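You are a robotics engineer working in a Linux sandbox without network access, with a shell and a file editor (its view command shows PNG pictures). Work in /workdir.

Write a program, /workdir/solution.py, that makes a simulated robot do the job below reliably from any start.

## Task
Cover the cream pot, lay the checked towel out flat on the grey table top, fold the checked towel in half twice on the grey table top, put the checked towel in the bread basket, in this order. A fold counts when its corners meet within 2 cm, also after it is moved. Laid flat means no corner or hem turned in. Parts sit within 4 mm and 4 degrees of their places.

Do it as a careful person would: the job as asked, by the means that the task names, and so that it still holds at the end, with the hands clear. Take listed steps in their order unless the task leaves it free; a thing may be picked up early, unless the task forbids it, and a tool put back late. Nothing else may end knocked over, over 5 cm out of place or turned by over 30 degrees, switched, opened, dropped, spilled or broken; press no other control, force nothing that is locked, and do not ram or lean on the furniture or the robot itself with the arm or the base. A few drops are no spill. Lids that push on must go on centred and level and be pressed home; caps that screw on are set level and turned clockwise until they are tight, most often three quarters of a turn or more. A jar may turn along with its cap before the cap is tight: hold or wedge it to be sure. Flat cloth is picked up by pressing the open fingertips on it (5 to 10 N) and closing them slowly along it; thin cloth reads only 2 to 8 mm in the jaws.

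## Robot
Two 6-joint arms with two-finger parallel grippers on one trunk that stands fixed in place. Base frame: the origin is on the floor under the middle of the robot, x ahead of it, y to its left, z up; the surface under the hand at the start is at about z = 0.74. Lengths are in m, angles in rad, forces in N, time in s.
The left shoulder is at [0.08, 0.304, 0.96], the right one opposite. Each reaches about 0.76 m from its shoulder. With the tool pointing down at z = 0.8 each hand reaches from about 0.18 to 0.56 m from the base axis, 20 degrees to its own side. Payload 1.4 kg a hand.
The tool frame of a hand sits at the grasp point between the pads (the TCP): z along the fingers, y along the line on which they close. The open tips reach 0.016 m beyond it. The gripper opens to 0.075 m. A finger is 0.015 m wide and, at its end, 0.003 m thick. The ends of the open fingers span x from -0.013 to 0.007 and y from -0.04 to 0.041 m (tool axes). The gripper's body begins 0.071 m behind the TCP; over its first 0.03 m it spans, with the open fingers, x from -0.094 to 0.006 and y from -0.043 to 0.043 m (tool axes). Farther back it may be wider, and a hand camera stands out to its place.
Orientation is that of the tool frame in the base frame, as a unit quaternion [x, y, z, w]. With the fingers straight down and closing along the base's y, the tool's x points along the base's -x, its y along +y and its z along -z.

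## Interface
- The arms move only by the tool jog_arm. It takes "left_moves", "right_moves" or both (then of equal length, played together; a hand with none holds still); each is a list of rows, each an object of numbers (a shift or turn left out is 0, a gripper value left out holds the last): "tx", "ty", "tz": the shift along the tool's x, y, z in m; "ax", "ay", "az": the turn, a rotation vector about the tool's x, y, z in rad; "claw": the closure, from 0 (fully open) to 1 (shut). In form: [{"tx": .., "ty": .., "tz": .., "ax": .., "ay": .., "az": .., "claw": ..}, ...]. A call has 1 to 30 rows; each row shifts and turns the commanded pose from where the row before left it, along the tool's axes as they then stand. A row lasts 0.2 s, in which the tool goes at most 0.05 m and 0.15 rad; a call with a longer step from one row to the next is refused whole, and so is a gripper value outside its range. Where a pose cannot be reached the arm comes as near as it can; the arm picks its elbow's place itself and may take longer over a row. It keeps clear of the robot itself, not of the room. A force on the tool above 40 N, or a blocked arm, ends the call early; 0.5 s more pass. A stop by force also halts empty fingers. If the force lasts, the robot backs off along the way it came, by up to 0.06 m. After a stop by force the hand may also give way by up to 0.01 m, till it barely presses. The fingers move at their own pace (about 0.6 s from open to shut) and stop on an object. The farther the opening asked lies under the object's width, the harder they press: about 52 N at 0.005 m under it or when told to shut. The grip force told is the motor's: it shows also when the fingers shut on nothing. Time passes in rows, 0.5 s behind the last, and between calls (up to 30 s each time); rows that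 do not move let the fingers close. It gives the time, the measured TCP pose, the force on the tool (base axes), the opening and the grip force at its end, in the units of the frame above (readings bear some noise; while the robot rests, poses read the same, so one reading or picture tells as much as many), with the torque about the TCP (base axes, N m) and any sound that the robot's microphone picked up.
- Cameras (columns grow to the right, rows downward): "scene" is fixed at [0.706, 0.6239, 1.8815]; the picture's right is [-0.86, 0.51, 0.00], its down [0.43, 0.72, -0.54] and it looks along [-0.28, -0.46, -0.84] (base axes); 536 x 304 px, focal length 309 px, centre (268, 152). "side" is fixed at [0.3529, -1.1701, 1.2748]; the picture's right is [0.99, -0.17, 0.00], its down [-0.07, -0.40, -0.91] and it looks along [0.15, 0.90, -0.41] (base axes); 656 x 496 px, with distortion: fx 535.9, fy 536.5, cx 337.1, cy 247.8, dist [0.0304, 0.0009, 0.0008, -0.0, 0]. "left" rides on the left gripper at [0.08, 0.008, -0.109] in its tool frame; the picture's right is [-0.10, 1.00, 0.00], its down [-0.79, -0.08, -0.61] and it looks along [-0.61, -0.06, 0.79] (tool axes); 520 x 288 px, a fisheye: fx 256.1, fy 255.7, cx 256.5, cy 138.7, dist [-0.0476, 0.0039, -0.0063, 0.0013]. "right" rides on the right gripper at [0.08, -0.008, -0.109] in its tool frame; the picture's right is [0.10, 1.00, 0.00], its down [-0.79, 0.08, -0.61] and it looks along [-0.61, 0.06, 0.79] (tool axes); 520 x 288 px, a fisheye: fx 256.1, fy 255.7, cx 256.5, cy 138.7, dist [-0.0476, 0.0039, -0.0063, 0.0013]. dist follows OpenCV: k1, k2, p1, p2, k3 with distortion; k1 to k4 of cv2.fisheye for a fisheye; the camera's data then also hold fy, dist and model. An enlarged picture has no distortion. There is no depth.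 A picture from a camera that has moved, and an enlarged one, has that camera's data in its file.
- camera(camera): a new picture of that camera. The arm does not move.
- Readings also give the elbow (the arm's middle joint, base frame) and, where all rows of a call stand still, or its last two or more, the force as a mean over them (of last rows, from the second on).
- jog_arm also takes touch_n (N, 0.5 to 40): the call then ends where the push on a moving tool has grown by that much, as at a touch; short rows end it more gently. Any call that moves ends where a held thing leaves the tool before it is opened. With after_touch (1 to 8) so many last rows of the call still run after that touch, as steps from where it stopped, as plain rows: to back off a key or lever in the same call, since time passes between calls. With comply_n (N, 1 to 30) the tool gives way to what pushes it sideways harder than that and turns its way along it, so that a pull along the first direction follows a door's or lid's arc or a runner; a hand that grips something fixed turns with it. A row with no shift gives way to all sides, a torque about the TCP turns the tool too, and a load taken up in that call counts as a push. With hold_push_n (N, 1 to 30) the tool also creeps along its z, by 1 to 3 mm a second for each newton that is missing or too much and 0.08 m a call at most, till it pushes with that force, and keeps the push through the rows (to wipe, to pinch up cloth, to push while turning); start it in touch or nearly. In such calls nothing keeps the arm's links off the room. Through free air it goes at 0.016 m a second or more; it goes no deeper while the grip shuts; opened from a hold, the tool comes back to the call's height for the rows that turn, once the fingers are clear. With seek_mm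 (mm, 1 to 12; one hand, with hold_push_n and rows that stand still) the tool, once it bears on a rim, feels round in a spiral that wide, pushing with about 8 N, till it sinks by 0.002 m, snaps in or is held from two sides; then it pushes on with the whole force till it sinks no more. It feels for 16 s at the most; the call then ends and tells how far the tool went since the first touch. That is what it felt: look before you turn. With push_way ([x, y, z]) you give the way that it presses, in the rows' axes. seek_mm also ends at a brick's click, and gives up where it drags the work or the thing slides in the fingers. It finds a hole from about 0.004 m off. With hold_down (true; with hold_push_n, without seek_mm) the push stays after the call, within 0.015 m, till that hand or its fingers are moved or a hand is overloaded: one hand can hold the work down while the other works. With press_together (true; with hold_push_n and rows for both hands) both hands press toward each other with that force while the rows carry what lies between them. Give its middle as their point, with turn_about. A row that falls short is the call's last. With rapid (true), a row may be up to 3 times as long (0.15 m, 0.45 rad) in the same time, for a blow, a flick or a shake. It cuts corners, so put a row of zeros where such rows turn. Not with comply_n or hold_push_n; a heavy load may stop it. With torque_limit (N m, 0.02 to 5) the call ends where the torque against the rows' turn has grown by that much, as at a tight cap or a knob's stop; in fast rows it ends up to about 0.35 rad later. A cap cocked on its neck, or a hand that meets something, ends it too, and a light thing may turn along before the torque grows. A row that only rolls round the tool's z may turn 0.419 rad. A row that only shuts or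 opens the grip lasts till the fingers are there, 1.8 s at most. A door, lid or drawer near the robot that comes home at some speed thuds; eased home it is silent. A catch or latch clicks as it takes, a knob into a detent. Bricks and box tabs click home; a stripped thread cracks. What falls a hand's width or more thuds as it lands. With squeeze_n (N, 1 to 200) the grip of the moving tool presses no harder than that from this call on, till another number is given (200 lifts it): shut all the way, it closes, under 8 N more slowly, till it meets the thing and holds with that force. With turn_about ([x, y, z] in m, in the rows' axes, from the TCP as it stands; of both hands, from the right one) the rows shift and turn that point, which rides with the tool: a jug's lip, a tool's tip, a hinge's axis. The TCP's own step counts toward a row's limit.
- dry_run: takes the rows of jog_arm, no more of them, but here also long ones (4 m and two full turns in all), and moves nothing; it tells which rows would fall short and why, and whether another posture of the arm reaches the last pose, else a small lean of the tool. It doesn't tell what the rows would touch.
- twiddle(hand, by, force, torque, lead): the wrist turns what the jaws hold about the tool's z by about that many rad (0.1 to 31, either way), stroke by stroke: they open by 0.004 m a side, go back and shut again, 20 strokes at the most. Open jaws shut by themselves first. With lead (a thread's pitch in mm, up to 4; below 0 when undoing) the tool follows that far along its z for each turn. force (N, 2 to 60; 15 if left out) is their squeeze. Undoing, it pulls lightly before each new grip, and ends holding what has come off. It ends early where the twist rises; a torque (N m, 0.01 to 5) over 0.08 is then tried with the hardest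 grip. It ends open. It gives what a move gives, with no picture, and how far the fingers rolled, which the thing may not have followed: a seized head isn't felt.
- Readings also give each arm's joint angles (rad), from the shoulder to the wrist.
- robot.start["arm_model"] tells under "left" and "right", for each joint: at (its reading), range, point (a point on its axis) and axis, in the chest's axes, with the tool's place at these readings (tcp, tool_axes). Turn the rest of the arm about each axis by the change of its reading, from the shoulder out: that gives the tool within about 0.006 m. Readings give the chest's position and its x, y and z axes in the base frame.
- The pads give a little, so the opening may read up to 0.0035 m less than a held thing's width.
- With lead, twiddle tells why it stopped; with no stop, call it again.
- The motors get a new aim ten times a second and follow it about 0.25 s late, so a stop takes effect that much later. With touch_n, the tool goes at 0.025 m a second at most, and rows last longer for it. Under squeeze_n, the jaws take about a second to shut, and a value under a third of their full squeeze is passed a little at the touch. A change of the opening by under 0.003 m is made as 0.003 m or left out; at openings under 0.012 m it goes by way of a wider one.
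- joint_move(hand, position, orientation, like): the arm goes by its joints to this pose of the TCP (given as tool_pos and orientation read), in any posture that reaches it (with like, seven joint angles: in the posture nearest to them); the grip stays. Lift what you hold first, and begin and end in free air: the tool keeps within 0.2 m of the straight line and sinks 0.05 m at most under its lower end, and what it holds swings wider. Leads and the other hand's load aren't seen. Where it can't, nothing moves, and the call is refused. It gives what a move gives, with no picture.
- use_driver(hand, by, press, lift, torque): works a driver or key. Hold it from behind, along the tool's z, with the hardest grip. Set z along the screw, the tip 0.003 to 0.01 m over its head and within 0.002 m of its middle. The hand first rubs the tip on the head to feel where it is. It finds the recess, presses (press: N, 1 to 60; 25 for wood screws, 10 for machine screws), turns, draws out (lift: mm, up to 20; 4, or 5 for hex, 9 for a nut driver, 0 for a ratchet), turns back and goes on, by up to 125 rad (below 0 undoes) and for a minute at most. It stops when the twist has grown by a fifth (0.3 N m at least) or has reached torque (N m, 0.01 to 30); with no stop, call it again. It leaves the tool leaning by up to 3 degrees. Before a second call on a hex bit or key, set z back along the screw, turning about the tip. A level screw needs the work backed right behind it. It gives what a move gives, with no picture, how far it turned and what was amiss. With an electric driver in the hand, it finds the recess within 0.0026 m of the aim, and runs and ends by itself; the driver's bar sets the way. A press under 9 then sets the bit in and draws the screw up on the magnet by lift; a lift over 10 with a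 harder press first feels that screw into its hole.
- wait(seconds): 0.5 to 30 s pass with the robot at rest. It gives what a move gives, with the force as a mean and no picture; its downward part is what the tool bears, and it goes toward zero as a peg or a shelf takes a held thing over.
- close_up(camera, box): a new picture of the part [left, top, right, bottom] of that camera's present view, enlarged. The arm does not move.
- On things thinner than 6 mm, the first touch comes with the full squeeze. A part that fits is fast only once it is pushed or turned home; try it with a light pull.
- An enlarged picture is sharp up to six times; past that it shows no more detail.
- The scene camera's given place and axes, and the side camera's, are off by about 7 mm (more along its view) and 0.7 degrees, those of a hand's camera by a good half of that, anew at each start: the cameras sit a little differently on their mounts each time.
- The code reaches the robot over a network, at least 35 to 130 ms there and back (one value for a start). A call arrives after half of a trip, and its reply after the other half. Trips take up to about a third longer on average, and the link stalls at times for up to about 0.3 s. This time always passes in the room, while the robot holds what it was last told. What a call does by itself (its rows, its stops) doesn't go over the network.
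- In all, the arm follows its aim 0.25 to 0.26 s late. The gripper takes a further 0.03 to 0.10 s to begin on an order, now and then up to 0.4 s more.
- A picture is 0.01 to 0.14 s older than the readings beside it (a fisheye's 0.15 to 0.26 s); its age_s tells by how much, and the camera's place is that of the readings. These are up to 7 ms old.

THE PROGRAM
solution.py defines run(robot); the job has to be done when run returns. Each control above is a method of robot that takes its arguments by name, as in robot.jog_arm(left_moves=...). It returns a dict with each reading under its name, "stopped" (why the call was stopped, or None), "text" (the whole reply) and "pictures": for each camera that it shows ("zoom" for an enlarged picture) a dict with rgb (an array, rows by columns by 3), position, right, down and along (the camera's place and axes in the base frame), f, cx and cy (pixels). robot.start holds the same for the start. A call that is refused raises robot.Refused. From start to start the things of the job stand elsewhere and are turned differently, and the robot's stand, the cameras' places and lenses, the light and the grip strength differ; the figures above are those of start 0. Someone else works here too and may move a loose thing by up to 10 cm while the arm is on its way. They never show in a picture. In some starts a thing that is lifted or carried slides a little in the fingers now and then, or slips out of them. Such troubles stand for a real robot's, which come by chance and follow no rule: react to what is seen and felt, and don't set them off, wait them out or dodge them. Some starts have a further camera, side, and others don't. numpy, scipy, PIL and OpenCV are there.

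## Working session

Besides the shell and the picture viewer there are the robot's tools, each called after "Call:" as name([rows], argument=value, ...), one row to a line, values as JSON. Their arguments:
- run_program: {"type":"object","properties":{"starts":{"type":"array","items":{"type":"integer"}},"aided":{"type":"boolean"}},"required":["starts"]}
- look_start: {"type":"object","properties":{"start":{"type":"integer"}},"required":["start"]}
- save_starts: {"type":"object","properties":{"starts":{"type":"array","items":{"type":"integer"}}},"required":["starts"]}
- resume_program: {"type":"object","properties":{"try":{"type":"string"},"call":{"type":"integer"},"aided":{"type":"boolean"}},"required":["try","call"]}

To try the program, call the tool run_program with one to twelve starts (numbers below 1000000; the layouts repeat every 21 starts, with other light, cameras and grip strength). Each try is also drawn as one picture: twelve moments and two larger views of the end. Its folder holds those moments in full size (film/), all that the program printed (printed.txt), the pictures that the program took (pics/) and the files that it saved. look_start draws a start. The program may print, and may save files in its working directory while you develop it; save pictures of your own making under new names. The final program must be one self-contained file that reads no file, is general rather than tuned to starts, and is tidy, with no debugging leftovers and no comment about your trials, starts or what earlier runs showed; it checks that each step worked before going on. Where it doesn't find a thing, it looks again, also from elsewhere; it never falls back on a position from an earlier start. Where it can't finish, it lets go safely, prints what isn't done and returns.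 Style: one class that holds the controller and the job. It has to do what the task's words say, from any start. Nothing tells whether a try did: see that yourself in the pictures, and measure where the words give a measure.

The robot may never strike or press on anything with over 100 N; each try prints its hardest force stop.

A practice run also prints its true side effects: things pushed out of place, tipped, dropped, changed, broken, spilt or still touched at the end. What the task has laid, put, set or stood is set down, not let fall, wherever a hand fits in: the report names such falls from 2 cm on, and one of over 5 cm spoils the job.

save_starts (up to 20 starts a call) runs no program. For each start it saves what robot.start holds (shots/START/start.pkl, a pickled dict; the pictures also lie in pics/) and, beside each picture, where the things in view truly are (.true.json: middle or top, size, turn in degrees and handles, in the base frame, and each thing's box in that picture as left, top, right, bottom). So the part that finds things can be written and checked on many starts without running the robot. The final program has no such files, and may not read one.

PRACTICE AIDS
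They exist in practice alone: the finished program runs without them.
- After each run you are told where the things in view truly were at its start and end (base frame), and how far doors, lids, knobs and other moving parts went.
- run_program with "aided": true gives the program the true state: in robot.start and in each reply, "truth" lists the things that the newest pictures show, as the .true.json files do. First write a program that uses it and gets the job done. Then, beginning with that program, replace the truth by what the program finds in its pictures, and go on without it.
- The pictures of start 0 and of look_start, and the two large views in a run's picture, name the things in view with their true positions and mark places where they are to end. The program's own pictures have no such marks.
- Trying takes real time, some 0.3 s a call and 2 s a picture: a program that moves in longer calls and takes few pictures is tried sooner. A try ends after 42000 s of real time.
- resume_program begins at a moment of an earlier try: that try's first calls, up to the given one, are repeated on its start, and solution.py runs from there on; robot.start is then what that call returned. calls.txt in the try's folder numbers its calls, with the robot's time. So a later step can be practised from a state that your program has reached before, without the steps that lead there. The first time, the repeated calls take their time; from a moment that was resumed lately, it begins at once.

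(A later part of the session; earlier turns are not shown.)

```bash
cd /workdir; cat src/50_fold.py; cat src/devtail.py; cat tmp/base.py; cat tmp/e8.py; cat build.sh v.sh
```

```text
    # ------------------------------------------------------------------ folding the towel and putting it away

    def frame_of(self, towel):
        """The middle of the rectangle round the towel, and the steps from there to its far and its left side."""
        box = self.rectangle_of(towel)[0]
        ahead, aside = sorted((box[1:3] - box[:2]) / 2, key=lambda step: -abs(unit(step) @ way(self.table_turn)))
        return box.mean(0), ahead * np.sign(ahead @ way(self.table_turn)), aside * np.sign(aside @ across(way(self.table_turn)))

    @staticmethod
    def reach_of(towel, point, direction):
        """How far the stripes that run in a direction go on from a point."""
        steps, aside = np.arange(0, 0.3, CELL / 2), np.linspace(-0.5, 0.5, 20, endpoint=False) * CHECK
        band = point + steps[:, None, None] * direction + aside[:, None] * across(direction)
        swing = abs(on_map(towel.blue, band) @ np.exp(2j * np.pi * aside / CHECK)) * on_map(towel.mask, band).any(1)
        return steps[swing > 0.45 * np.median(swing[swing > 0])].max()

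    @staticmethod
    def phase_of(blue, mask, point, direction):
        """The swing of a map's blueness with the checks along a direction, near a point, as a complex number."""
        offsets = GRID[mask] - point[:2]
        weights = np.exp(-(norm(offsets) / 0.035)**2) + 1e-12
        swing = blue[mask] - np.average(blue[mask], weights=weights)
        return np.average(swing * np.exp(-2j * np.pi * (offsets @ direction) / CHECK), weights=weights)

    def midway(self, towel, point, direction, length):
        """The middle of the cloth, so long in a direction, on a line through a point, judged by the hems that show."""
        middles = []
        for step in (direction, -direction):
            end = point + self.reach_of(towel, point, step) * step
            beyond = end + np.outer([0.008], step) + np.outer([-0.02, 0, 0.02], across(step))
            if on_map(towel.seen, beyond).all() and (abs(self.on_table(beyond)) < TABLE_HALF).all():
                middles.append(end - (length / 2 + 0.004) * step)
        return np.mean(middles or [point], 0)

    def crease_of(self, towel, along, direction, length, insets):
        """The cloth's middle line, which runs between two rows of checks, with a point so far in from each of its ends."""
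        def on_line(point):
            return point + self.miss(crease, towel.blue, towel.mask, point) * direction

        middle = self.frame_of(towel)[0]
        line = [self.midway(towel, middle + share * along, direction, length) for share in np.linspace(-0.7, 0.7, 7)]
        border = np.exp(1.33j * np.sign(sum(self.phase_of(towel.blue, towel.mask, point, direction).imag for point in line)))
        crease = SimpleNamespace(direction=direction, border=border, mask=towel.mask, ends=[])
        self.note("aim", [round(1000 * float(self.miss(crease, towel.blue, towel.mask, point))) for point in line])
        for points, outward, inset in zip((line[4:], line[:3]), (unit(along), -unit(along)), insets):
            point = on_line(np.median(points, 0))
            crease.ends.append(on_line(point + (self.reach_of(towel, point, outward) - inset) * outward))
        return crease

    def miss(self, crease, blue, mask, point):
        """How far a crease lies from a point, by the checks on a map."""
        return -np.angle(self.phase_of(blue, mask, point, crease.direction) / crease.border) * CHECK / (2 * np.pi)

    def pinch_crease(self, crease, places):
        """Press the fingertips down on both sides of a crease, look that they are evenly placed, and pinch it up."""
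        def press_miss(hand):
            view = self.look(hand)
            blue, seen = self.mapped(view, self.blueness(view), self.fingertips(hand)[2])
            return self.miss(crease, blue, seen & crease.mask, self.fingertips(hand))

        unsure = places
        self.hover(places, CREASE_BITE)
        for tries_left in range(3, -1, -1):
            self.press(unsure, 0.0012, 3)
            misses = {hand: press_miss(hand) for hand in unsure}
            self.note("misses", {hand: round(1000 * off, 1) for hand, off in misses.items()})
            unsure = {hand: shifted(places[hand], 0.6 * off * crease.direction) for hand, off in misses.items() if abs(off) > 0.0035}
            if not unsure or not tries_left:
                break
            places.update(unsure)
            self.nudge({hand: 0.045 * UP for hand in unsure}, 0.025)
            self.move({hand: [shifted(place, rise=0.02)] for hand, place in unsure.items()})
        self.level(places)
        self.floor.update({hand: self.fingertips(hand)[2] - TABLE_Z for hand in places})
        if not self.gather(places, CREASE_BITE, 0.03):
            raise RuntimeError("the jaws do not catch the crease")
        self.note("ridge", *places)

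    def fold_lengthwise(self, towel):
        """Pinch up the middle of both short hems and trail the two halves out, one on the other. Returns the strip."""
        ahead, aside = self.frame_of(towel)[1:]
        crease = self.crease_of(towel, aside, unit(ahead), TOWEL_SHORT, (0.016, 0.016))
        self.pinch_crease(crease, {hand: self.grasp_place(hand, point, aside, 0.15) for hand, point in zip(HANDS, crease.ends)})
        return self.checked(self.overlook(self.trail_halves()), TOWEL_LONG, TOWEL_SHORT / 2)

    def trail_halves(self):
        """Lift the towel by its crease and swing it toward the robot, so briskly that both hems trail as they land. Returns how far to the left it lies."""
        apart = norm(self.fingertips("left") - self.fingertips("right")) + 0.008
        start = min(-0.02, self.abreast(0.56))
        travel = min(0.23, start - self.abreast(0.29))
        centre = np.clip(self.on_table(np.array([0.4, 0.05]))[1], self.basket_edge + 0.29, 0.33)
        steps = ((0, 0.172), (0.06, 0.14), (0.12, 0.095), (0.05 + travel / 2, 0.06), (travel - 0.02, 0.036), (travel, 0.022))
        courses = {hand: [slanted(self.spot(start - distance, centre + apart / 2 * SIDE[hand]), height,
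                                  self.table_turn + np.pi / 2 * np.sign(self.place[hand][3] - self.table_turn),
                                  np.interp(distance, [0, 0.9 * travel], [0.1, 0.6]) * way(self.table_turn))
                          for distance, height in steps] for hand in HANDS}
        self.lift(HANDS, 0.142, pace=0.03)
        self.note("shot2", "lifted")
        self.move({hand: course[:1] for hand, course in courses.items()}, pace=0.03, rest=5)
        self.check_hold(HANDS)
        self.note("shot2", "hangs")
        self.move({hand: course[1:] for hand, course in courses.items()}, pace=0.148, rest=1, rapid=True)
        self.check_hold(HANDS)
        self.note("shot2", "down")
        self.let_go(HANDS, 0.035)
        return centre

    def take_ridge(self, towel):
        """Pinch up a ridge across the strip at its first crease, where both layers follow, and take the ridge's other end by its flanks."""
        ahead, aside = self.frame_of(towel)[1:]
        crease, ahead = self.crease_of(towel, ahead, unit(aside), TOWEL_LONG, (0.024, 0.012)), unit(ahead)
        far = self.grasp_place("left", crease.ends[0], ahead, 0.05)
        if far is None:
            raise RuntimeError("the towel lies out of reach")
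        near = place_at(crease.ends[1], 0, bearing(ahead), max(far[4], np.interp(crease.ends[1][0], [0.28, 0.32], [0, 0.15])))
        self.park("left")
        self.pinch_crease(crease, {"right": near})
        self.move({"right": [rolled(shifted(self.place["right"], 0.004 * ahead, self.floor["right"] - 0.002), 1.1)]}, pace=0.02)
        self.settle(["right"], 0.003, 1)
        self.note("shot2", "aside")
        self.move({"left": [shifted(far, 0.05 * crease.direction, 0.16), shifted(far, 0.012 * ahead, 0.075)]}, claw=0.49, rest=2)
        towel = self.towel_in([self.look("left", WIDE_BOX)])
        beside = [far[:2] + 2 * CHECK * side * crease.direction for side in (1, -1)]
        hems = [self.reach_of(towel, point - 0.03 * ahead, ahead) - 0.054 for point in beside]
        misses = [self.miss(crease, towel.blue, towel.mask, point) for point in beside]
        self.note("hem", np.array(hems) * 1000, np.array(misses) * 1000, far, self.floor)
        far = shifted(far, np.mean(hems) * ahead + np.mean(misses) * crease.direction, self.floor["left"])
        self.move({"left": [shifted(far, rise=0.045)]}, pace=0.025)
        self.settle(["left"], 0.0015, 3)
        self.nudge({"left": -0.034 * UP})
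        self.settle(["left"], 0.003, 1)
        self.note("ridge", "left")
        self.grip(["left"], 0)
        self.note("shot2", "gripped", self.opening("left"))
        self.check_hold(HANDS)

    def hang_by_ridge(self):
        """Lift the strip by its ridge, tilt it to the slant that it keeps in the left hand alone, and take the right hand away."""
        apart, far = norm(self.fingertips("left") - self.fingertips("right")) + 0.004, self.place["left"][:2].copy()
        ahead, heading = way(self.table_turn), self.table_turn
        self.move({"left": [place_at(far, 0.24, heading + 0.05, 0.19, -0.45)],
                   "right": [place_at(far - apart * ahead, 0.24, heading - 0.05, 0.12, 0.7)]}, pace=0.03, rest=1)
        far += [-0.025, 0.05]
        self.move({"left": [place_at(far, 0.29, heading - 0.05, 0.62, -0.44)],
                   "right": [place_at(far - 0.913 * apart * ahead, 0.29 - 0.408 * apart, heading + 0.1, 0.57, 0.67)]}, pace=0.01, rest=2)
        self.check_hold(HANDS)
        self.note("shot2", "tilted")
        self.let_go(["right"], 0.03)
        self.park("right")

    def fold_across(self, towel):
        """Hang the strip by its middle over the table's left edge and draw it back, which combs both halves out evenly. Returns the packet."""
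        self.take_ridge(towel)
        self.hang_by_ridge()
        travel = np.clip(TABLE_HALF[1] - self.on_table(np.array([0.4, 0.08]))[1], 0.3, 0.44)
        course = [place_at(self.spot(min(ahead, -0.145 + 0.3 * (travel - inward)), TABLE_HALF[1] - inward), height, self.table_turn + swing, lean, cant)
                  for inward, ahead, height, swing, lean, cant in
                  ((-0.06, -0.215, 0.27, 0, 0.6, 0), (-0.06, -0.215, 0.1, 0, 0.6, 0), (0.02, -0.205, 0.08, 0, 0.47, 0.18),
                   (0.08, -0.175, 0.06, 0, 0.35, 0.4), (0.13, -0.145, 0.04, 0, 0.22, 0.55), (0.21, -0.105, 0.03, 0, 0.2, 0.65),
                   (0.125 + 0.4 * travel, -0.105, 0.025, -0.1, 0.18, 0.8), (travel, -0.145, 0.022, -0.3, 0.15, 0.8))]
        self.move({"left": course[:1]}, pace=0.035, rest=3)
        self.note("shot2", "hangs")
        self.move({"left": course[1:]}, pace=0.022, rest=1)
        self.check_hold(["left"])
        self.note("shot2", "drawn")
        self.let_go(["left"], 0.025)
        return self.checked(self.overlook(TABLE_HALF[1] - travel + 0.11), TOWEL_LONG / 2, TOWEL_SHORT / 2)

    def checked(self, towel, long, short):
        """Pass a folded towel on if it is no bigger than it should be: a layer whose corner is off stands out."""
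        box = self.rectangle_of(towel)[0]
        excess = np.sort(norm(box[1:3] - box[:2])) - [short, long]
        self.note("folded", towel, excess)
        if excess.max() > 0.03 or excess.min() < -0.01:
            raise RuntimeError("the corners of the fold do not meet")
        return towel

    def scoop(self, towel):
        """Slide the right hand's lower finger under the last crease and shut the jaws on all four layers."""
        middle, ahead, aside = self.frame_of(towel)
        inward = unit(aside)
        crease = middle - inward * self.reach_of(towel, middle, -inward)
        start = place_at(crease - 0.003 * inward - 0.004 * unit(ahead), 0.018, bearing(ahead), 0, 1.1)
        self.move({"right": [self.raised("right"), shifted(start, rise=0.1), shifted(start, rise=0.02)]}, claw=0.47)
        self.settle(["right"], 0.0025, 2)
        self.nudge({"right": -0.026 * UP})
        self.nudge({"right": np.r_[0.052 * inward, 0]}, 0.005, touch_n=18)
        self.grip(["right"], 0)
        self.note("scooped", self.opening("right"))
        self.check_hold(["right"])
        self.move({"right": [place_at(crease, 0.07, start[3], 0, 0.8)]}, pace=0.025)

    def put_in_basket(self, towel):
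        """Draw the packet by its crease in a bend over the basket's rim, so that its corners trail all the way."""
        self.park("left")
        self.confirm_basket()
        self.scoop(towel)
        along = way(self.basket[2])
        course = [place_at(self.basket[:2] + ahead * along + aside * across(along), height, self.basket[2] + heading, 0, cant)
                  for ahead, aside, height, heading, cant in
                  ((0.12, 0.26, 0.12, 0.3, 0.4), (0.165, 0.12, 0.14, 0.1, 0.3), (0.165, 0, 0.15, -0.4, 0.3), (0.11, -0.06, 0.15, -1.1, 0.4),
                   (0.02, -0.04, 0.11, -1.6, 0.5), (-0.07, 0, 0.03, -1.57, 0.4))]
        for part in (course[:2], course[2:4], course[4:]):
            self.move({"right": part}, pace=0.025)
            self.note("shot2", "drawn")
        self.check_hold(["right"])
        self.let_go(["right"], 0.03)
        towel = self.checked(self.towel_in([self.view_down("right", self.basket, 0.22)]), TOWEL_LONG / 2, TOWEL_SHORT / 2)
        self.note("in basket", self.off_basket(towel.points).max())
        if self.off_basket(towel.points).max() > 0.01:
            raise RuntimeError("the towel does not lie in the basket")

    def confirm_basket(self):
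        """Look at the basket anew, since it may have been moved."""
        views = [self.look("scene")]
        for swing in (-0.6, 0.6, 0):
            self.regard("right", at_height(self.basket, TABLE_Z), 0.26, swing)
            views.append(self.look("right"))
        if not self.find_basket(views):
            raise RuntimeError("the basket is not to be seen")

    # ------------------------------------------------------------------ the whole job

    def lid_sits(self):
        hand = min(HANDS, key=lambda hand: norm(self.pot[:3] - SHOULDER[hand]))
        self.park(OTHER[hand])
        sits = self.inspect_pot(hand) and self.covered()
        self.park(hand)
        return sits

    def come_to_rest(self):
        """Lower whatever a hand still holds, let it go and take both hands clear."""
        for hand in HANDS:
            self.take_stock(hand)
            with contextlib.suppress(*SETBACKS):
                if self.holds(hand):
                    self.move({hand: [place_at(self.place[hand], 0.03, *self.place[hand][3:])]}, pace=0.02, touch_n=12)
            with contextlib.suppress(*SETBACKS):
                self.give_up_hold(hand)

    def work(self):
        """Take the steps in their order, and start over where one goes wrong."""
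        self.survey()
        for _ in range(5):
            self.done = 0
            self.cover_pot()
            self.done = 1
            self.note("COVERED")
            towel = self.flatten()
            self.done = 2
            self.note("FLAT")
            try:
                towel = self.fold_across(self.fold_lengthwise(towel))
                self.done = 3
                self.put_in_basket(towel)
                if self.lid_sits():
                    return
            except SETBACKS as setback:
                self.note("TROUBLE", setback)
                self.recover()
        raise RuntimeError("the towel does not come out neatly")

    def run(self):
        try:
            self.work()
            print("The job is done.")
        except (*SETBACKS, self.robot.Refused) as setback:
            self.come_to_rest()
            print(f"Not done: {', '.join(STEPS[self.done:])} ({setback}).")


# ======== development harness
import pickle, sys, time, traceback
np.set_printoptions(precision=3, suppress=True, linewidth=200)
class Logged:
    def __init__(s, robot):
        s._r = robot; s.start = robot.start; s.Refused = robot.Refused; s.log = [('start', {}, robot.start)]; s.th = {}; s.t0 = time.time(); s.t = 0
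        s.note(robot.start)
    def note(s, r):
        for t in r.get('truth', []): s.th[t['name']] = t
        s.t = r.get('time_s', s.t)
    def __getattr__(s, n):
        def f(**k):
            try: r = getattr(s._r, n)(**k)
            except s.Refused as e:
                s.say('REFUSED', n, list(k), str(e)[:200])
                if 'push_way' not in k: raise RuntimeError('refused')
                k.pop('push_way')
                try: r = getattr(s._r, n)(**k)
                except s.Refused: k.pop('hold_push_n'); r = getattr(s._r, n)(**k)
            s.log.append((n, k, r)); s.note(r)
            odd = [q + ': ' + str(v)[:150] for q, v in r.items() if 'reach' in q or q == 'stopped' and v or 'sound' in q or 'heard' in q]
            if odd: s.say('!!', *odd)
            return r
        return f
    def say(s, *a): print('[%d %.0fs %.0fr]' % (len(s.log) - 1, s.t, time.time() - s.t0), *a, flush=True)
    def towel(s, tag=''):
        t = s.th.get('checked towel')
        if t: s.say(tag, 'towel', np.array(t['own_corners']).tolist(), t['lies_open'], t['top_z']); return np.array(t['own_corners'])
def dev_zoom(J, cam, P, rad):
    if cam not in J.robot.start.get('pictures', {}): v = J.look(cam)
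    else: v = J.view_of(cam, J.robot.start['pictures'][cam])
    H, W = v['rgb'].shape[:2]; u = project(v, P); d = rad * v['f'] / norm(np.array(P) - v['position']); u = np.clip(u, 5, [W - 5, H - 5])
    return J.look(cam, [int(max(0, u[0] - d)), int(max(0, u[1] - d)), int(min(W, u[0] + d)), int(min(H, u[1] + d))])
def packed(log):
    pack = lambda p: {**p, 'rgb': cv2.imencode('.jpg', p['rgb'][..., ::-1], [cv2.IMWRITE_JPEG_QUALITY, 96, cv2.IMWRITE_JPEG_SAMPLING_FACTOR, cv2.IMWRITE_JPEG_SAMPLING_FACTOR_444])[1].tobytes()}
    return [(n, k, {**r, 'pictures': {c: pack(p) for c, p in r.get('pictures', {}).items()}}) for n, k, r in log]
def run(robot):
    out = sys.stdout; sys.stdout = open('out.txt', 'w'); R = Logged(robot)
    try: experiment(R)
    except Exception: traceback.print_exc(file=sys.stdout); print(traceback.format_exc()[-80:], file=out)
    finally: R.say('end'); sys.stdout.close(); sys.stdout = out; pickle.dump(packed(R.log), open('log.pkl', 'wb'))
LAYOUTS={0: [0.564, 0.436, 0.345, -0.363], 1: [0.595, 0.196, 0.45, -0.518], 2: [0.734, 0.29, 0.483, -0.496], 3: [0.275, 0.726, 0.716, 0.027], 4: [0.647, 0.035, 0.401, -0.687], 5: [0.607, 0.198, 0.441, -0.519], 6: [0.656, 0.304, 0.441, -0.395], 7: [0.681, 0.192, 0.45, -0.525], 8: [0.641, 0.042, 0.395, -0.688], 9: [0.695, 0.303, 0.41, -0.423], 10: [0.6, 0.283, 0.445, -0.453], 11: [0.622, 0.21, 0.439, -0.56], 12: [0.605, 0.341, 0.373, -0.436], 13: [0.579, 0.261, 0.391, -0.447], 14: [0.693, 0.396, 0.41, -0.324], 15: [0.497, 0.336, 0.304, -0.402], 16: [0.645, 0.432, 0.44, -0.322], 17: [0.695, 0.179, 0.441, -0.586], 18: [0.593, 0.278, 0.345, -0.514], 19: [0.643, 0.276, 0.379, -0.512], 20: [0.655, 0.297, 0.413, -0.448]}
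def layout(R):
    k=np.array(R.th['sour cream lid']['centre'][:2]+R.th['basket']['top'][:2]); return min(LAYOUTS,key=lambda s:norm(k-LAYOUTS[s]))
def setup(R):
    J=TowelJob(R)
    def note(*a):
        R.say(*a); th=R.th
        if a[0]=='table' and 'grey table top' in th: T=th['grey table top']; R.say('  ERR',(a[1]-np.r_[T['top'][:2],np.radians(T['yaw']+90)])*[1000,1000,57.3])
        if a[0]=='basket' and 'basket' in th: T=th['basket']; R.say('  ERR',(a[1]-np.r_[T['top'][:2],np.radians(T['yaw']+90)])*[1000,1000,57.3])
        if a[0] in('inspected','lid held') and 'sour cream lid' in th: R.say('  TRUE',th['sour cream pot']['centre'],th['sour cream lid']['centre'],th['sour cream lid']['tilt'])
        if a[0] in('hanging','laid','TROUBLE','shot','shot2'):
            P=at_height(J.spot(-0.17,J.centre),0.8)
            if a[0]=='shot2':
                H=[J.fingertips(h) for h in HANDS if J.holds(h)]; P=np.mean(H,0) if H else np.mean(fresh(J,R),0); P[2]=(P[2]+.74)/2
            dev_zoom(J,'side' if a[0] in('shot2','hanging') and 'side' in R.start['pictures'] and not(a[0]=='shot2' and P[1]<-.3 and P[1]*R.start['pictures']['side']['position'][1]>0) else 'scene',P,0.4 if a[0]!='shot2' else 0.25); R.towel()
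        if a[0]=='setting':
            for h in a[1:]: R.say(h,J.fingertips(h))
    J.note=note
    return J
def gaps(R,tag,pairs):
    C=R.towel(); R.say('GAP',tag,[((C[a]-C[b])*1000).round().tolist() for a,b in pairs])
def fresh(J,R):
    if not any(t['name']=='checked towel' for t in R.log[-1][2].get('truth',[])): J.look('scene')
    return np.array(R.th['checked towel']['own_corners'])
KEYS='joint_error base_error mount table_middle table_turn pot lid basket basket_edge board board_edge centre lane'.split()
def keep(J): pickle.dump({k:getattr(J,k) for k in KEYS},open('job.pkl','wb'))
def restore(R):
    now=R.wait(seconds=0.5); R.camera(camera='scene'); t0=R.start['time_s']
    s=min(STATES,key=lambda s:min(abs(t-t0)+1000*norm(np.array(p)-now['left_tool_pos']) for t,p in STATES[s][2])); st,d,_=STATES[s]
    R.start={**st,'pictures':{c:{**p,'rgb':np.zeros(p['rgb'],np.uint8)} for c,p in st['pictures'].items()}}
    J=setup(R); J.floor={'left':-.002,'right':V.get('floor',0.)}; J.__dict__.update(d); J.state=now
    if J.board is None: J.board=np.r_[J.spot(J.board_edge+.047,.355),J.table_turn]; J.lane=max(-.17,J.abreast(.35))
    keep(J); pickle.dump(R.start,open('start.pkl','wb'))
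    for h in HANDS: J.take_stock(h)
    R.say('restored',s); return J,s
class Late(Exception): pass
def mm(x): return (np.array(x)*1000).round().astype(int).tolist()
def pairs(C): return [mm(C[a]-C[b]) for a,b in ((0,3),(1,2),(0,1),(2,3))]
def worst(C,two):
    D=norm((C[:,None]-C)[...,:2]); return round(1000*(D.max() if two else np.sort(D,1)[:,1].max()))
def experiment(R):
    J=setup(R); n=layout(R); R.say('layout',n); base=J.note
    def note(*a):
        if a[0]=='folded':
            towel=a[1]; C=fresh(J,R); R.say('FOLDED',round(towel.area,3),(a[2]*1000).round(1),'WORST',worst(C,towel.area<.4),'GAP',pairs(C))
            dev_zoom(J,'scene',at_height(towel.points.mean(0),.75),.27 if towel.area>.4 else .17)
            return
        if a[0]=='ridge':
            for h in a[1:]: J.look(h)
            R.say('RIDGE',[round(J.opening(h),4) for h in a[1:]],[J.fingertips(h) for h in a[1:]]); R.towel(); return
        if a[0]=='shot2':
            H=[J.fingertips(h) for h in HANDS if J.holds(h)]
            if H and a[1] in('hangs','down','drawn','tilted'):
                P=np.mean(H,0); P[2]=(P[2]+.74)/2
                for cam in ('side','scene'):
                    if cam in R.start['pictures']: dev_zoom(J,cam,P,.27 if len(H)>1 and a[1]!='tilted' else .2)
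            C=fresh(J,R); R.say(*a,'gaps',pairs(C),'at',mm(C),mm(H)); return
        if a[0]=='hanging': return
        base(*a)
        if a[0]=='flat?':
            C=fresh(J,R); R.say('  TRUE sides',(norm(C-np.roll(C,1,0))*1000).round(),'z',((C[:,2]-.74)*1000).round(),'x',(J.on_table(C)[:,0]*1000).round())
        if a[0]=='COVERED': keep(J)
        if a[0]=='ROUND' and R.t>LIMIT: raise Late()
    J.note=note
    try:
        J.work(); R.say('DONE'); J.survey=lambda:None; J.cover_pot=lambda:None
        while R.t<LIMIT-260: J.work(); R.say('DONE')
    except Late: pass
    except SETBACKS as e: R.say('NOT DONE',e,traceback.format_exc()[-600:]); J.come_to_rest()
LIMIT=860
#!/bin/bash
cd /workdir; cat src/[0-9]*.py src/devtail.py "$@" > solution.py; python3 -m py_compile solution.py; date
#!/bin/bash
cd /workdir; echo "V=$2" > tmp/v.py; ./build.sh tmp/st.py tmp/base.py tmp/pp.py tmp/v.py $1
```

```bash
cd /workdir; cat src/20_camera.py src/25_things.py
```

```text
    # ------------------------------------------------------------------ cameras and their calibration

    def view_of(self, camera, picture):
        """A picture with its camera's pose, corrected if the camera rides on a hand."""
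        view = dict(picture, camera=camera, axes=np.c_[picture["right"], picture["down"], picture["along"]])
        if camera in HANDS:
            offset, tilt = self.told_mount[camera]
            axes = Rotation.from_matrix(view["axes"] @ tilt.T).as_matrix()
            view.update(reading=(view["position"] - axes @ offset, axes), opening=self.opening(camera))
            self.locate(view)
        return view

    def locate(self, view):
        position, axes = view["tool"] = self.corrected(view["camera"], *view["reading"])
        offset, tilt = self.mount[view["camera"]]
        view.update(position=position + axes @ offset, axes=axes @ tilt)

    def look(self, camera, box=None):
        if box is None:
            return self.view_of(camera, self.robot.camera(camera=camera)["pictures"][camera])
        return self.view_of(camera, self.robot.close_up(camera=camera, box=box)["pictures"]["zoom"])

    def look_at(self, hand, point, radius):
        """A hand's enlarged picture of what lies within a radius of a point."""
        view = dict(self.robot.start["pictures"][hand], camera=hand, reading=self.reading(hand))
        self.locate(view)
        size = np.array(view["rgb"].shape[1::-1])
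        middle, half = np.clip(project(view, point[:3]), 0, size), radius * view["f"] / norm(point[:3] - view["position"])
        return self.look(hand, np.clip([middle - half, middle + half], 0, size).astype(int).ravel().tolist())

    def regard(self, hand, point, distance, swing=0.0):
        """Point the fingers at something from a distance, so that the camera sees it clear of them."""
        for lean in np.arange(0, 1, 0.05):
            place = np.r_[point[:3], bearing(point[:2] - SHOULDER[hand][:2]) + swing, lean, 0]
            place[:3] -= distance * axes_at(place)[:, 2]
            if self.orientation(hand, place, 0.1) is not None:
                break
        self.move({hand: [self.raised(hand), place]}, claw=0, rest=2)

    @staticmethod
    def gripper_in(views):
        """What stays dark in all of a hand's views: its own gripper and the rim of the lens."""
        light = np.percentile([view["rgb"].max(2) for view in views], 80, axis=0)
        return light < 0.62 * np.median(light[:90, 130:390])

    @staticmethod
    def finger_peaks(gripper):
        """The two pixels at which the open fingers end."""
        labels = ndimage.label(gripper)[0]
        rows, columns = np.nonzero(labels[:200, 120:400] == np.bincount(labels[gripper]).argmax())
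        peaks = []
        for half in (columns < 140, columns >= 140):
            top = half & (rows <= rows[half].min() + 1)
            peaks.append([120 + columns[top].mean(), rows[half].min() - 0.5])
        return np.array(peaks)

    @staticmethod
    def matches(views, grippers):
        """Rows of two views' numbers and their sight lines to one and the same feature."""
        sift = cv2.SIFT_create(900, contrastThreshold=0.015)
        features = []
        for view in views:
            grey = cv2.resize(cv2.cvtColor(view["rgb"], cv2.COLOR_RGB2GRAY), None, fx=2, fy=2, interpolation=cv2.INTER_CUBIC)
            free = ~ndimage.binary_dilation(grippers[view["camera"]], iterations=5)
            points, marks = sift.detectAndCompute(grey, cv2.resize(free.astype(np.uint8), None, fx=2, fy=2))
            pixels = (np.array([point.pt for point in points]) - 0.75) / 2
            features.append((sight_lines(view, pixels), np.sqrt(marks / marks.sum(1, keepdims=True))))
        rows = []
        for first, second in itertools.combinations(range(len(views)), 2):
            (lines, marks), (other_lines, other_marks) = features[first], features[second]
            unlike = 1 - marks @ other_marks.T
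            best, two = unlike.argmin(1), np.partition(unlike, 1, axis=1)
            sure = np.flatnonzero((two[:, 0] < 0.52 * two[:, 1]) & (unlike.argmin(0)[best] == np.arange(len(best))))
            if len(sure) >= 8:
                rows += [np.r_[first, second, lines[k], other_lines[best[k]]] for k in sure[::len(sure) // 60 + 1]]
        return np.array(rows).reshape(-1, 8)

    def calibrate(self, views):
        """Fit the joints' zero errors and the cameras' mounts so that sight lines to a feature meet.

        Returns the number of features that agree in the end.
        """
        own = {hand: [view for view in views if view["camera"] == hand] for hand in HANDS}
        grippers = {hand: self.gripper_in(own[hand]) for hand in HANDS}
        peaks = {hand: self.finger_peaks(grippers[hand]) for hand in HANDS}
        pairs = self.matches(views, grippers)
        first, second = pairs[:, :2].astype(int).T
        spread = np.r_[0.005, 0.01, 0.01, 0.05, 0.05, 0.05, [0.02] * 3, [0.003] * 3, [0.005] * 3]

        def misses(guess):
            for hand, errors in zip(HANDS, guess.reshape(2, -1) * spread):
                self.joint_error[hand], self.base_error[hand] = errors[:6], errors[6:9]
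                self.mount[hand] = self.told_mount[hand][0] + errors[9:12], self.told_mount[hand][1] @ turn(errors[12:])
            for view in views:
                self.locate(view)
            places, axes = (np.array([view[key] for view in views]) for key in ("position", "axes"))
            one = np.einsum("nij,nj->ni", axes[first], pairs[:, 2:5])
            two = np.einsum("nij,nj->ni", axes[second], pairs[:, 5:8])
            base = unit(places[second] - places[first])
            across = np.cross(base, one)
            return (across * two).sum(1) / np.hypot(norm(across), norm(np.cross(base, two))) * views[0]["f"]

        def cost(guess, scale):
            miss = misses(guess)
            terms = [0.6 * np.sign(miss) * np.sqrt(np.log1p((miss / scale)**2)), guess]
            for hand in HANDS:
                view = own[hand][0]
                seen = project(view, view["tool"][0] + FINGER_PEAKS @ view["tool"][1].T) - peaks[hand]
                drift = np.mean([view["tool"][0] - view["reading"][0] for view in own[hand]], 0)
                terms += [3 * np.tanh(seen.ravel() / 6) * 2, drift / 0.002]
            return np.concatenate(terms)

        guess = np.zeros(2 * len(spread))
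        for scale in (8, 2, 0.6):
            guess = least_squares(cost, guess, args=(scale,), max_nfev=7).x
        return int((abs(misses(guess)) < 1).sum())

    def survey(self):
        """Look over the table from several postures with both hands, calibrate on these views and find the things."""
        views = []
        for rise in (0, 0.04, 0.08):
            for x, y, z, heading, lean in ((0.33, 0.3, 1.03, 1.2, 0), (0.3, 0.3, 1.06, -0.2, 0.25), (0.43, 0.17, 1.07, -0.5, 0.6),
                                           (0.43, 0.14, 0.93, 0.1, 0.3), (0.41, 0.33, 0.93, -0.7, 0.3), (0.29, 0.22, 0.94, -0.3, 0.35),
                                           (0.33, 0.22, 0.99, 0.1, 0), (0.35, 0.24, 1.02, -1.4, 0)):
                self.move({hand: [[x, (y + rise) * SIDE[hand], z + rise / 2, heading * SIDE[hand], lean, 0]] for hand in HANDS}, claw=0, rest=2)
                views += [self.look(hand) for hand in HANDS]
            agreeing = self.calibrate(views[-32:])
            self.note("calibrated", agreeing)
            shown = views[-16:] + [self.look("scene")]
            self.pot, self.lid = self.blue_things(views[-16:])
            if agreeing > 150 and self.find_table(shown) and self.find_basket(shown) and self.lid is not None:
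                self.find_board(shown)
                self.centre = np.clip(self.on_table(np.array([0.4, 0.0]))[1], 0.29, 0.345)
                self.lane = max(-0.17, self.abreast(0.35))
                return
        raise RuntimeError("the table, the basket or the pot is not to be seen")

    # ------------------------------------------------------------------ finding the table, the basket, the pot and its lid

    @staticmethod
    def blueness(view):
        logs = np.log(cv2.GaussianBlur(view["rgb"].astype(np.float32), (0, 0), 0.8) + 6)
        return logs[..., 2] - logs[..., 0]

    def blue_in(self, view, margin):
        """The pixels that are bluer than the grey things by a margin."""
        blue = self.blueness(view)
        lit = view["rgb"][..., 2] > 0.42 * np.median(view["rgb"][..., 2][abs(blue - 0.1) < 0.25])
        return lit & (blue > np.median(blue[abs(blue - 0.1) < 0.25]) + margin)

    def mapped(self, view, values, height):
        """A picture's values laid on the map at some height, and where the picture shows the map at all."""
        pixels = project(view, at_height(GRID, height)).astype(np.float32)
        seen = cv2.remap(1 - self.hidden(view), pixels, None, cv2.INTER_NEAREST) > 0
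        return cv2.remap(values.astype(np.float32), pixels, None, cv2.INTER_LINEAR, borderMode=cv2.BORDER_REPLICATE), seen

    def find_rectangle(self, views, height, half, belongs, guess, reach):
        """Middle and turn of a rectangle, and how well it shows.

        belongs tells, from 0 to 1, which points are of it, given their blueness and lightness beside the table's.
        """
        votes, weights = 0, 0.2
        for view in views:
            blue, seen = self.mapped(view, self.blueness(view), height)
            light = self.mapped(view, np.log(view["rgb"].mean(2) + 6), height)[0]
            bare = seen & (norm(GRID - [0.5, 0.05]) < 0.2) & (abs(blue - 0.15) < 0.35)
            if bare.sum() > 500:
                weight = seen * (0.3 / norm(at_height(GRID, height) - view["position"]))
                vote = belongs(blue - np.median(blue[bare]), light - np.median(light[bare]))
                # What stands high enlarges a thing in some views, so a vote against counts more.
                weight *= 2 - 1.5 * vote
                votes, weights = votes + weight * (2 * vote - 1), weights + weight
        sides = np.repeat(1j**np.arange(4), 24)
        outline = sides * (1 + 1j * np.tile(np.linspace(-0.85, 0.85, 24), 4))
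        outline = outline.real * half[0] + 1j * outline.imag * half[1]
        best, lever = np.array(guess, float), np.array([1, 1, 1 / max(half)])
        for step in (0.02, 0.005, 0.001):
            blurred = ndimage.gaussian_filter(votes / weights, (0.4 * step + 0.002) / CELL)
            poses = best + np.array(list(itertools.product(*(np.arange(-far, far + 1e-6, size) for far, size in zip(reach, step * lever)))))
            scores = 0
            for sign in (1, -1):
                points = poses[:, :1] + 1j * poses[:, 1:2] + np.exp(1j * poses[:, 2:]) * (outline - sign * (step + 0.004) * sides)
                scores += sign * on_map(blurred, np.stack([points.real, points.imag], -1)).mean(1) / 2
            best, reach = poses[scores.argmax()], 1.2 * step * lever
        return best, scores.max()

    def find_table(self, views):
        pose, shown = self.find_rectangle(views, TABLE_Z, TABLE_HALF, lambda blue, light: np.exp(-(blue / 0.11)**2 - (light / 0.9)**4), [0.6, 0, 0], [0.2, 0.5, 1])
        self.table_middle, self.table_turn = pose[:2], pose[2]
        self.note("table", pose, round(shown, 2))
        return shown > 0.1

    def find_wooden(self, views, height, half, guess, reach):
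        """A wooden rectangle's pose, its corners on the table, and whether it shows."""
        pose, shown = self.find_rectangle(views, height, half, lambda blue, _: np.clip(-2 * blue - 0.3, 0, 1), np.r_[guess, self.table_turn], reach)
        return pose, self.on_table(pose[:2] + (SIGNS * half) @ np.array([way(pose[2]), across(way(pose[2]))])), shown > 0.15

    def find_basket(self, views):
        pose, corners, shows = self.find_wooden(views, BASKET_TOP, BASKET_HALF, self.spot(-0.05, 0), [0.25, 0.5, 0.8])
        self.note("basket", pose, shows)
        if shows:
            self.basket, self.basket_edge = pose, corners[:, 1].max()
        return shows

    def find_board(self, views):
        pose, corners, shows = self.find_wooden(views, TABLE_Z + 0.006, BOARD_HALF, self.pot[:2], [0.06, 0.1, 0.45])
        self.board = pose if shows else np.r_[self.pot[:2] + BOARD_HALF[1] / 2 * across(way(self.table_turn)), self.table_turn]
        self.board_edge = corners[:, 0].min() if shows else self.on_table(self.pot)[0] - BOARD_HALF[0]
        self.note("board", pose, self.board_edge, shows)

    def agreed(self, views, masks, height, radius):
        """How well the views agree, for each point of the map, that a disc at some height lies within their masks."""
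        maps = [self.mapped(view, mask, height) for view, mask in zip(views, masks)]
        share = sum(values * seen for values, seen in maps) / np.maximum(sum(seen for _, seen in maps), 2)
        return cv2.filter2D(share**2, -1, disc(radius) / disc(radius).sum())

    def blue_things(self, views):
        """Rough poses of the pot and of its lid, from where all views agree on solid blue or on cream within blue."""
        blues = [self.blue_in(view, 0.35) for view in views]
        solids = [blue.astype(np.uint8) for blue in blues]
        for solid in solids:
            for contour in cv2.findContours(solid, cv2.RETR_EXTERNAL, cv2.CHAIN_APPROX_SIMPLE)[0]:
                cv2.fillConvexPoly(solid, cv2.convexHull(contour), 1)
        low, high = (self.agreed(views, solids, height, 0.028) for height in (TABLE_Z + 0.017, POT_RIM - 0.012))
        cream = low * self.agreed(views, [solid & ~blue for solid, blue in zip(solids, blues)], POT_RIM - 0.008, 0.016)
        is_open = cream.max() > 0.15
        best = np.unravel_index((low * high + 3 * is_open * cream).argmax(), low.shape)
        pot = np.r_[GRID[best], POT_RIM, 0, 0]
        if high[best] < 0.15:
            return None, None
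        if not is_open:
            return pot, pot.copy()
        others = [solid & ~silhouette(view, round_body(POT, pot)) for view, solid in zip(views, solids)]
        low = self.agreed(views, others, TABLE_Z + 0.017, 0.028) * (norm(GRID - pot[:2]) > 0.06)
        self.note("blue", pot[:2], GRID.reshape(-1, 2)[low.argmax()], np.array([high[best], cream.max(), low.max()]))
        return pot, np.r_[GRID.reshape(-1, 2)[low.argmax()], TABLE_Z + 0.013, 0, 0] if low.max() > 0.3 else None

    def fit_round(self, views, shape, guess, tilting, rising=0.01, cover=None):
        """Fit a round blue thing to its outlines. Returns its pose and the share of the outlines that fits.

        The first ring shows badly, so an outline counts only where another ring is outermost.
        tilting and rising tell how unsure the guess is; cover holds the points of a thing in front.
        """
        ways = way(np.linspace(0, 2 * np.pi, 48, endpoint=False))
        spread = np.r_[0.02, 0.02, rising, tilting, tilting, [0.002 * (len(views) > 1)] * 3 * len(views)]
        scales = [view["f"] / norm(view["position"] - guess[:3]) for view in views]
        covers = [self.hidden(view) > 0 if cover is None else ndimage.binary_dilation(silhouette(view, cover), iterations=6) for view in views]
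        masks = []
        for view, covered in zip(views, covers):
            patches = ndimage.label(ndimage.binary_opening(self.blue_in(view, 0.27) & ~covered, iterations=2))[0]
            inside = patches[silhouette(view, round_body(shape, guess))]
            masks.append((patches > 0) & np.isin(patches, np.flatnonzero(np.bincount(inside) > 0.03 * len(inside))))

        def bodies(errors):
            return round_body(shape, guess + (errors * spread)[:5]) + (errors * spread)[5:].reshape(-1, 1, 1, 3)

        def misses(errors):
            return np.concatenate([((project(view, body) @ ways).max((0, 1)) - bound)[usable] / scale
                                   for view, body, scale, (bound, usable) in zip(views, bodies(errors), scales, bounds)])

        def cost(errors, margin):
            miss = misses(errors)
            return np.r_[np.sign(miss) * np.sqrt(np.log1p((6 * miss / margin)**2)), errors]

        errors = np.zeros(len(spread))
        for margin in (0.015, 0.012, 0.008, 0.005, 0.003):
            bounds = []
            for view, mask, covered, body, scale in zip(views, masks, covers, bodies(errors), scales):
                blot = np.argwhere(mask & (ndimage.distance_transform_edt(~silhouette(view, body)) < margin * scale))[:, ::-1]
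                if len(blot) < 100:
                    return guess, 0.0
                pixels = project(view, body).reshape(-1, 2)
                outermost = (pixels @ ways).argmax(0)
                in_sight = ndimage.map_coordinates(ndimage.binary_erosion(~covered, iterations=3), pixels[outermost].T[::-1], order=0)
                bounds.append(((blot @ ways).max(0) + 0.5, in_sight & (outermost >= body.shape[1])))
            errors = least_squares(cost, errors, args=(margin,), max_nfev=15).x
        return guess + (errors * spread)[:5], (abs(misses(errors)) < 0.0012).sum() / max(len(misses(errors)), 14 * len(views))
```

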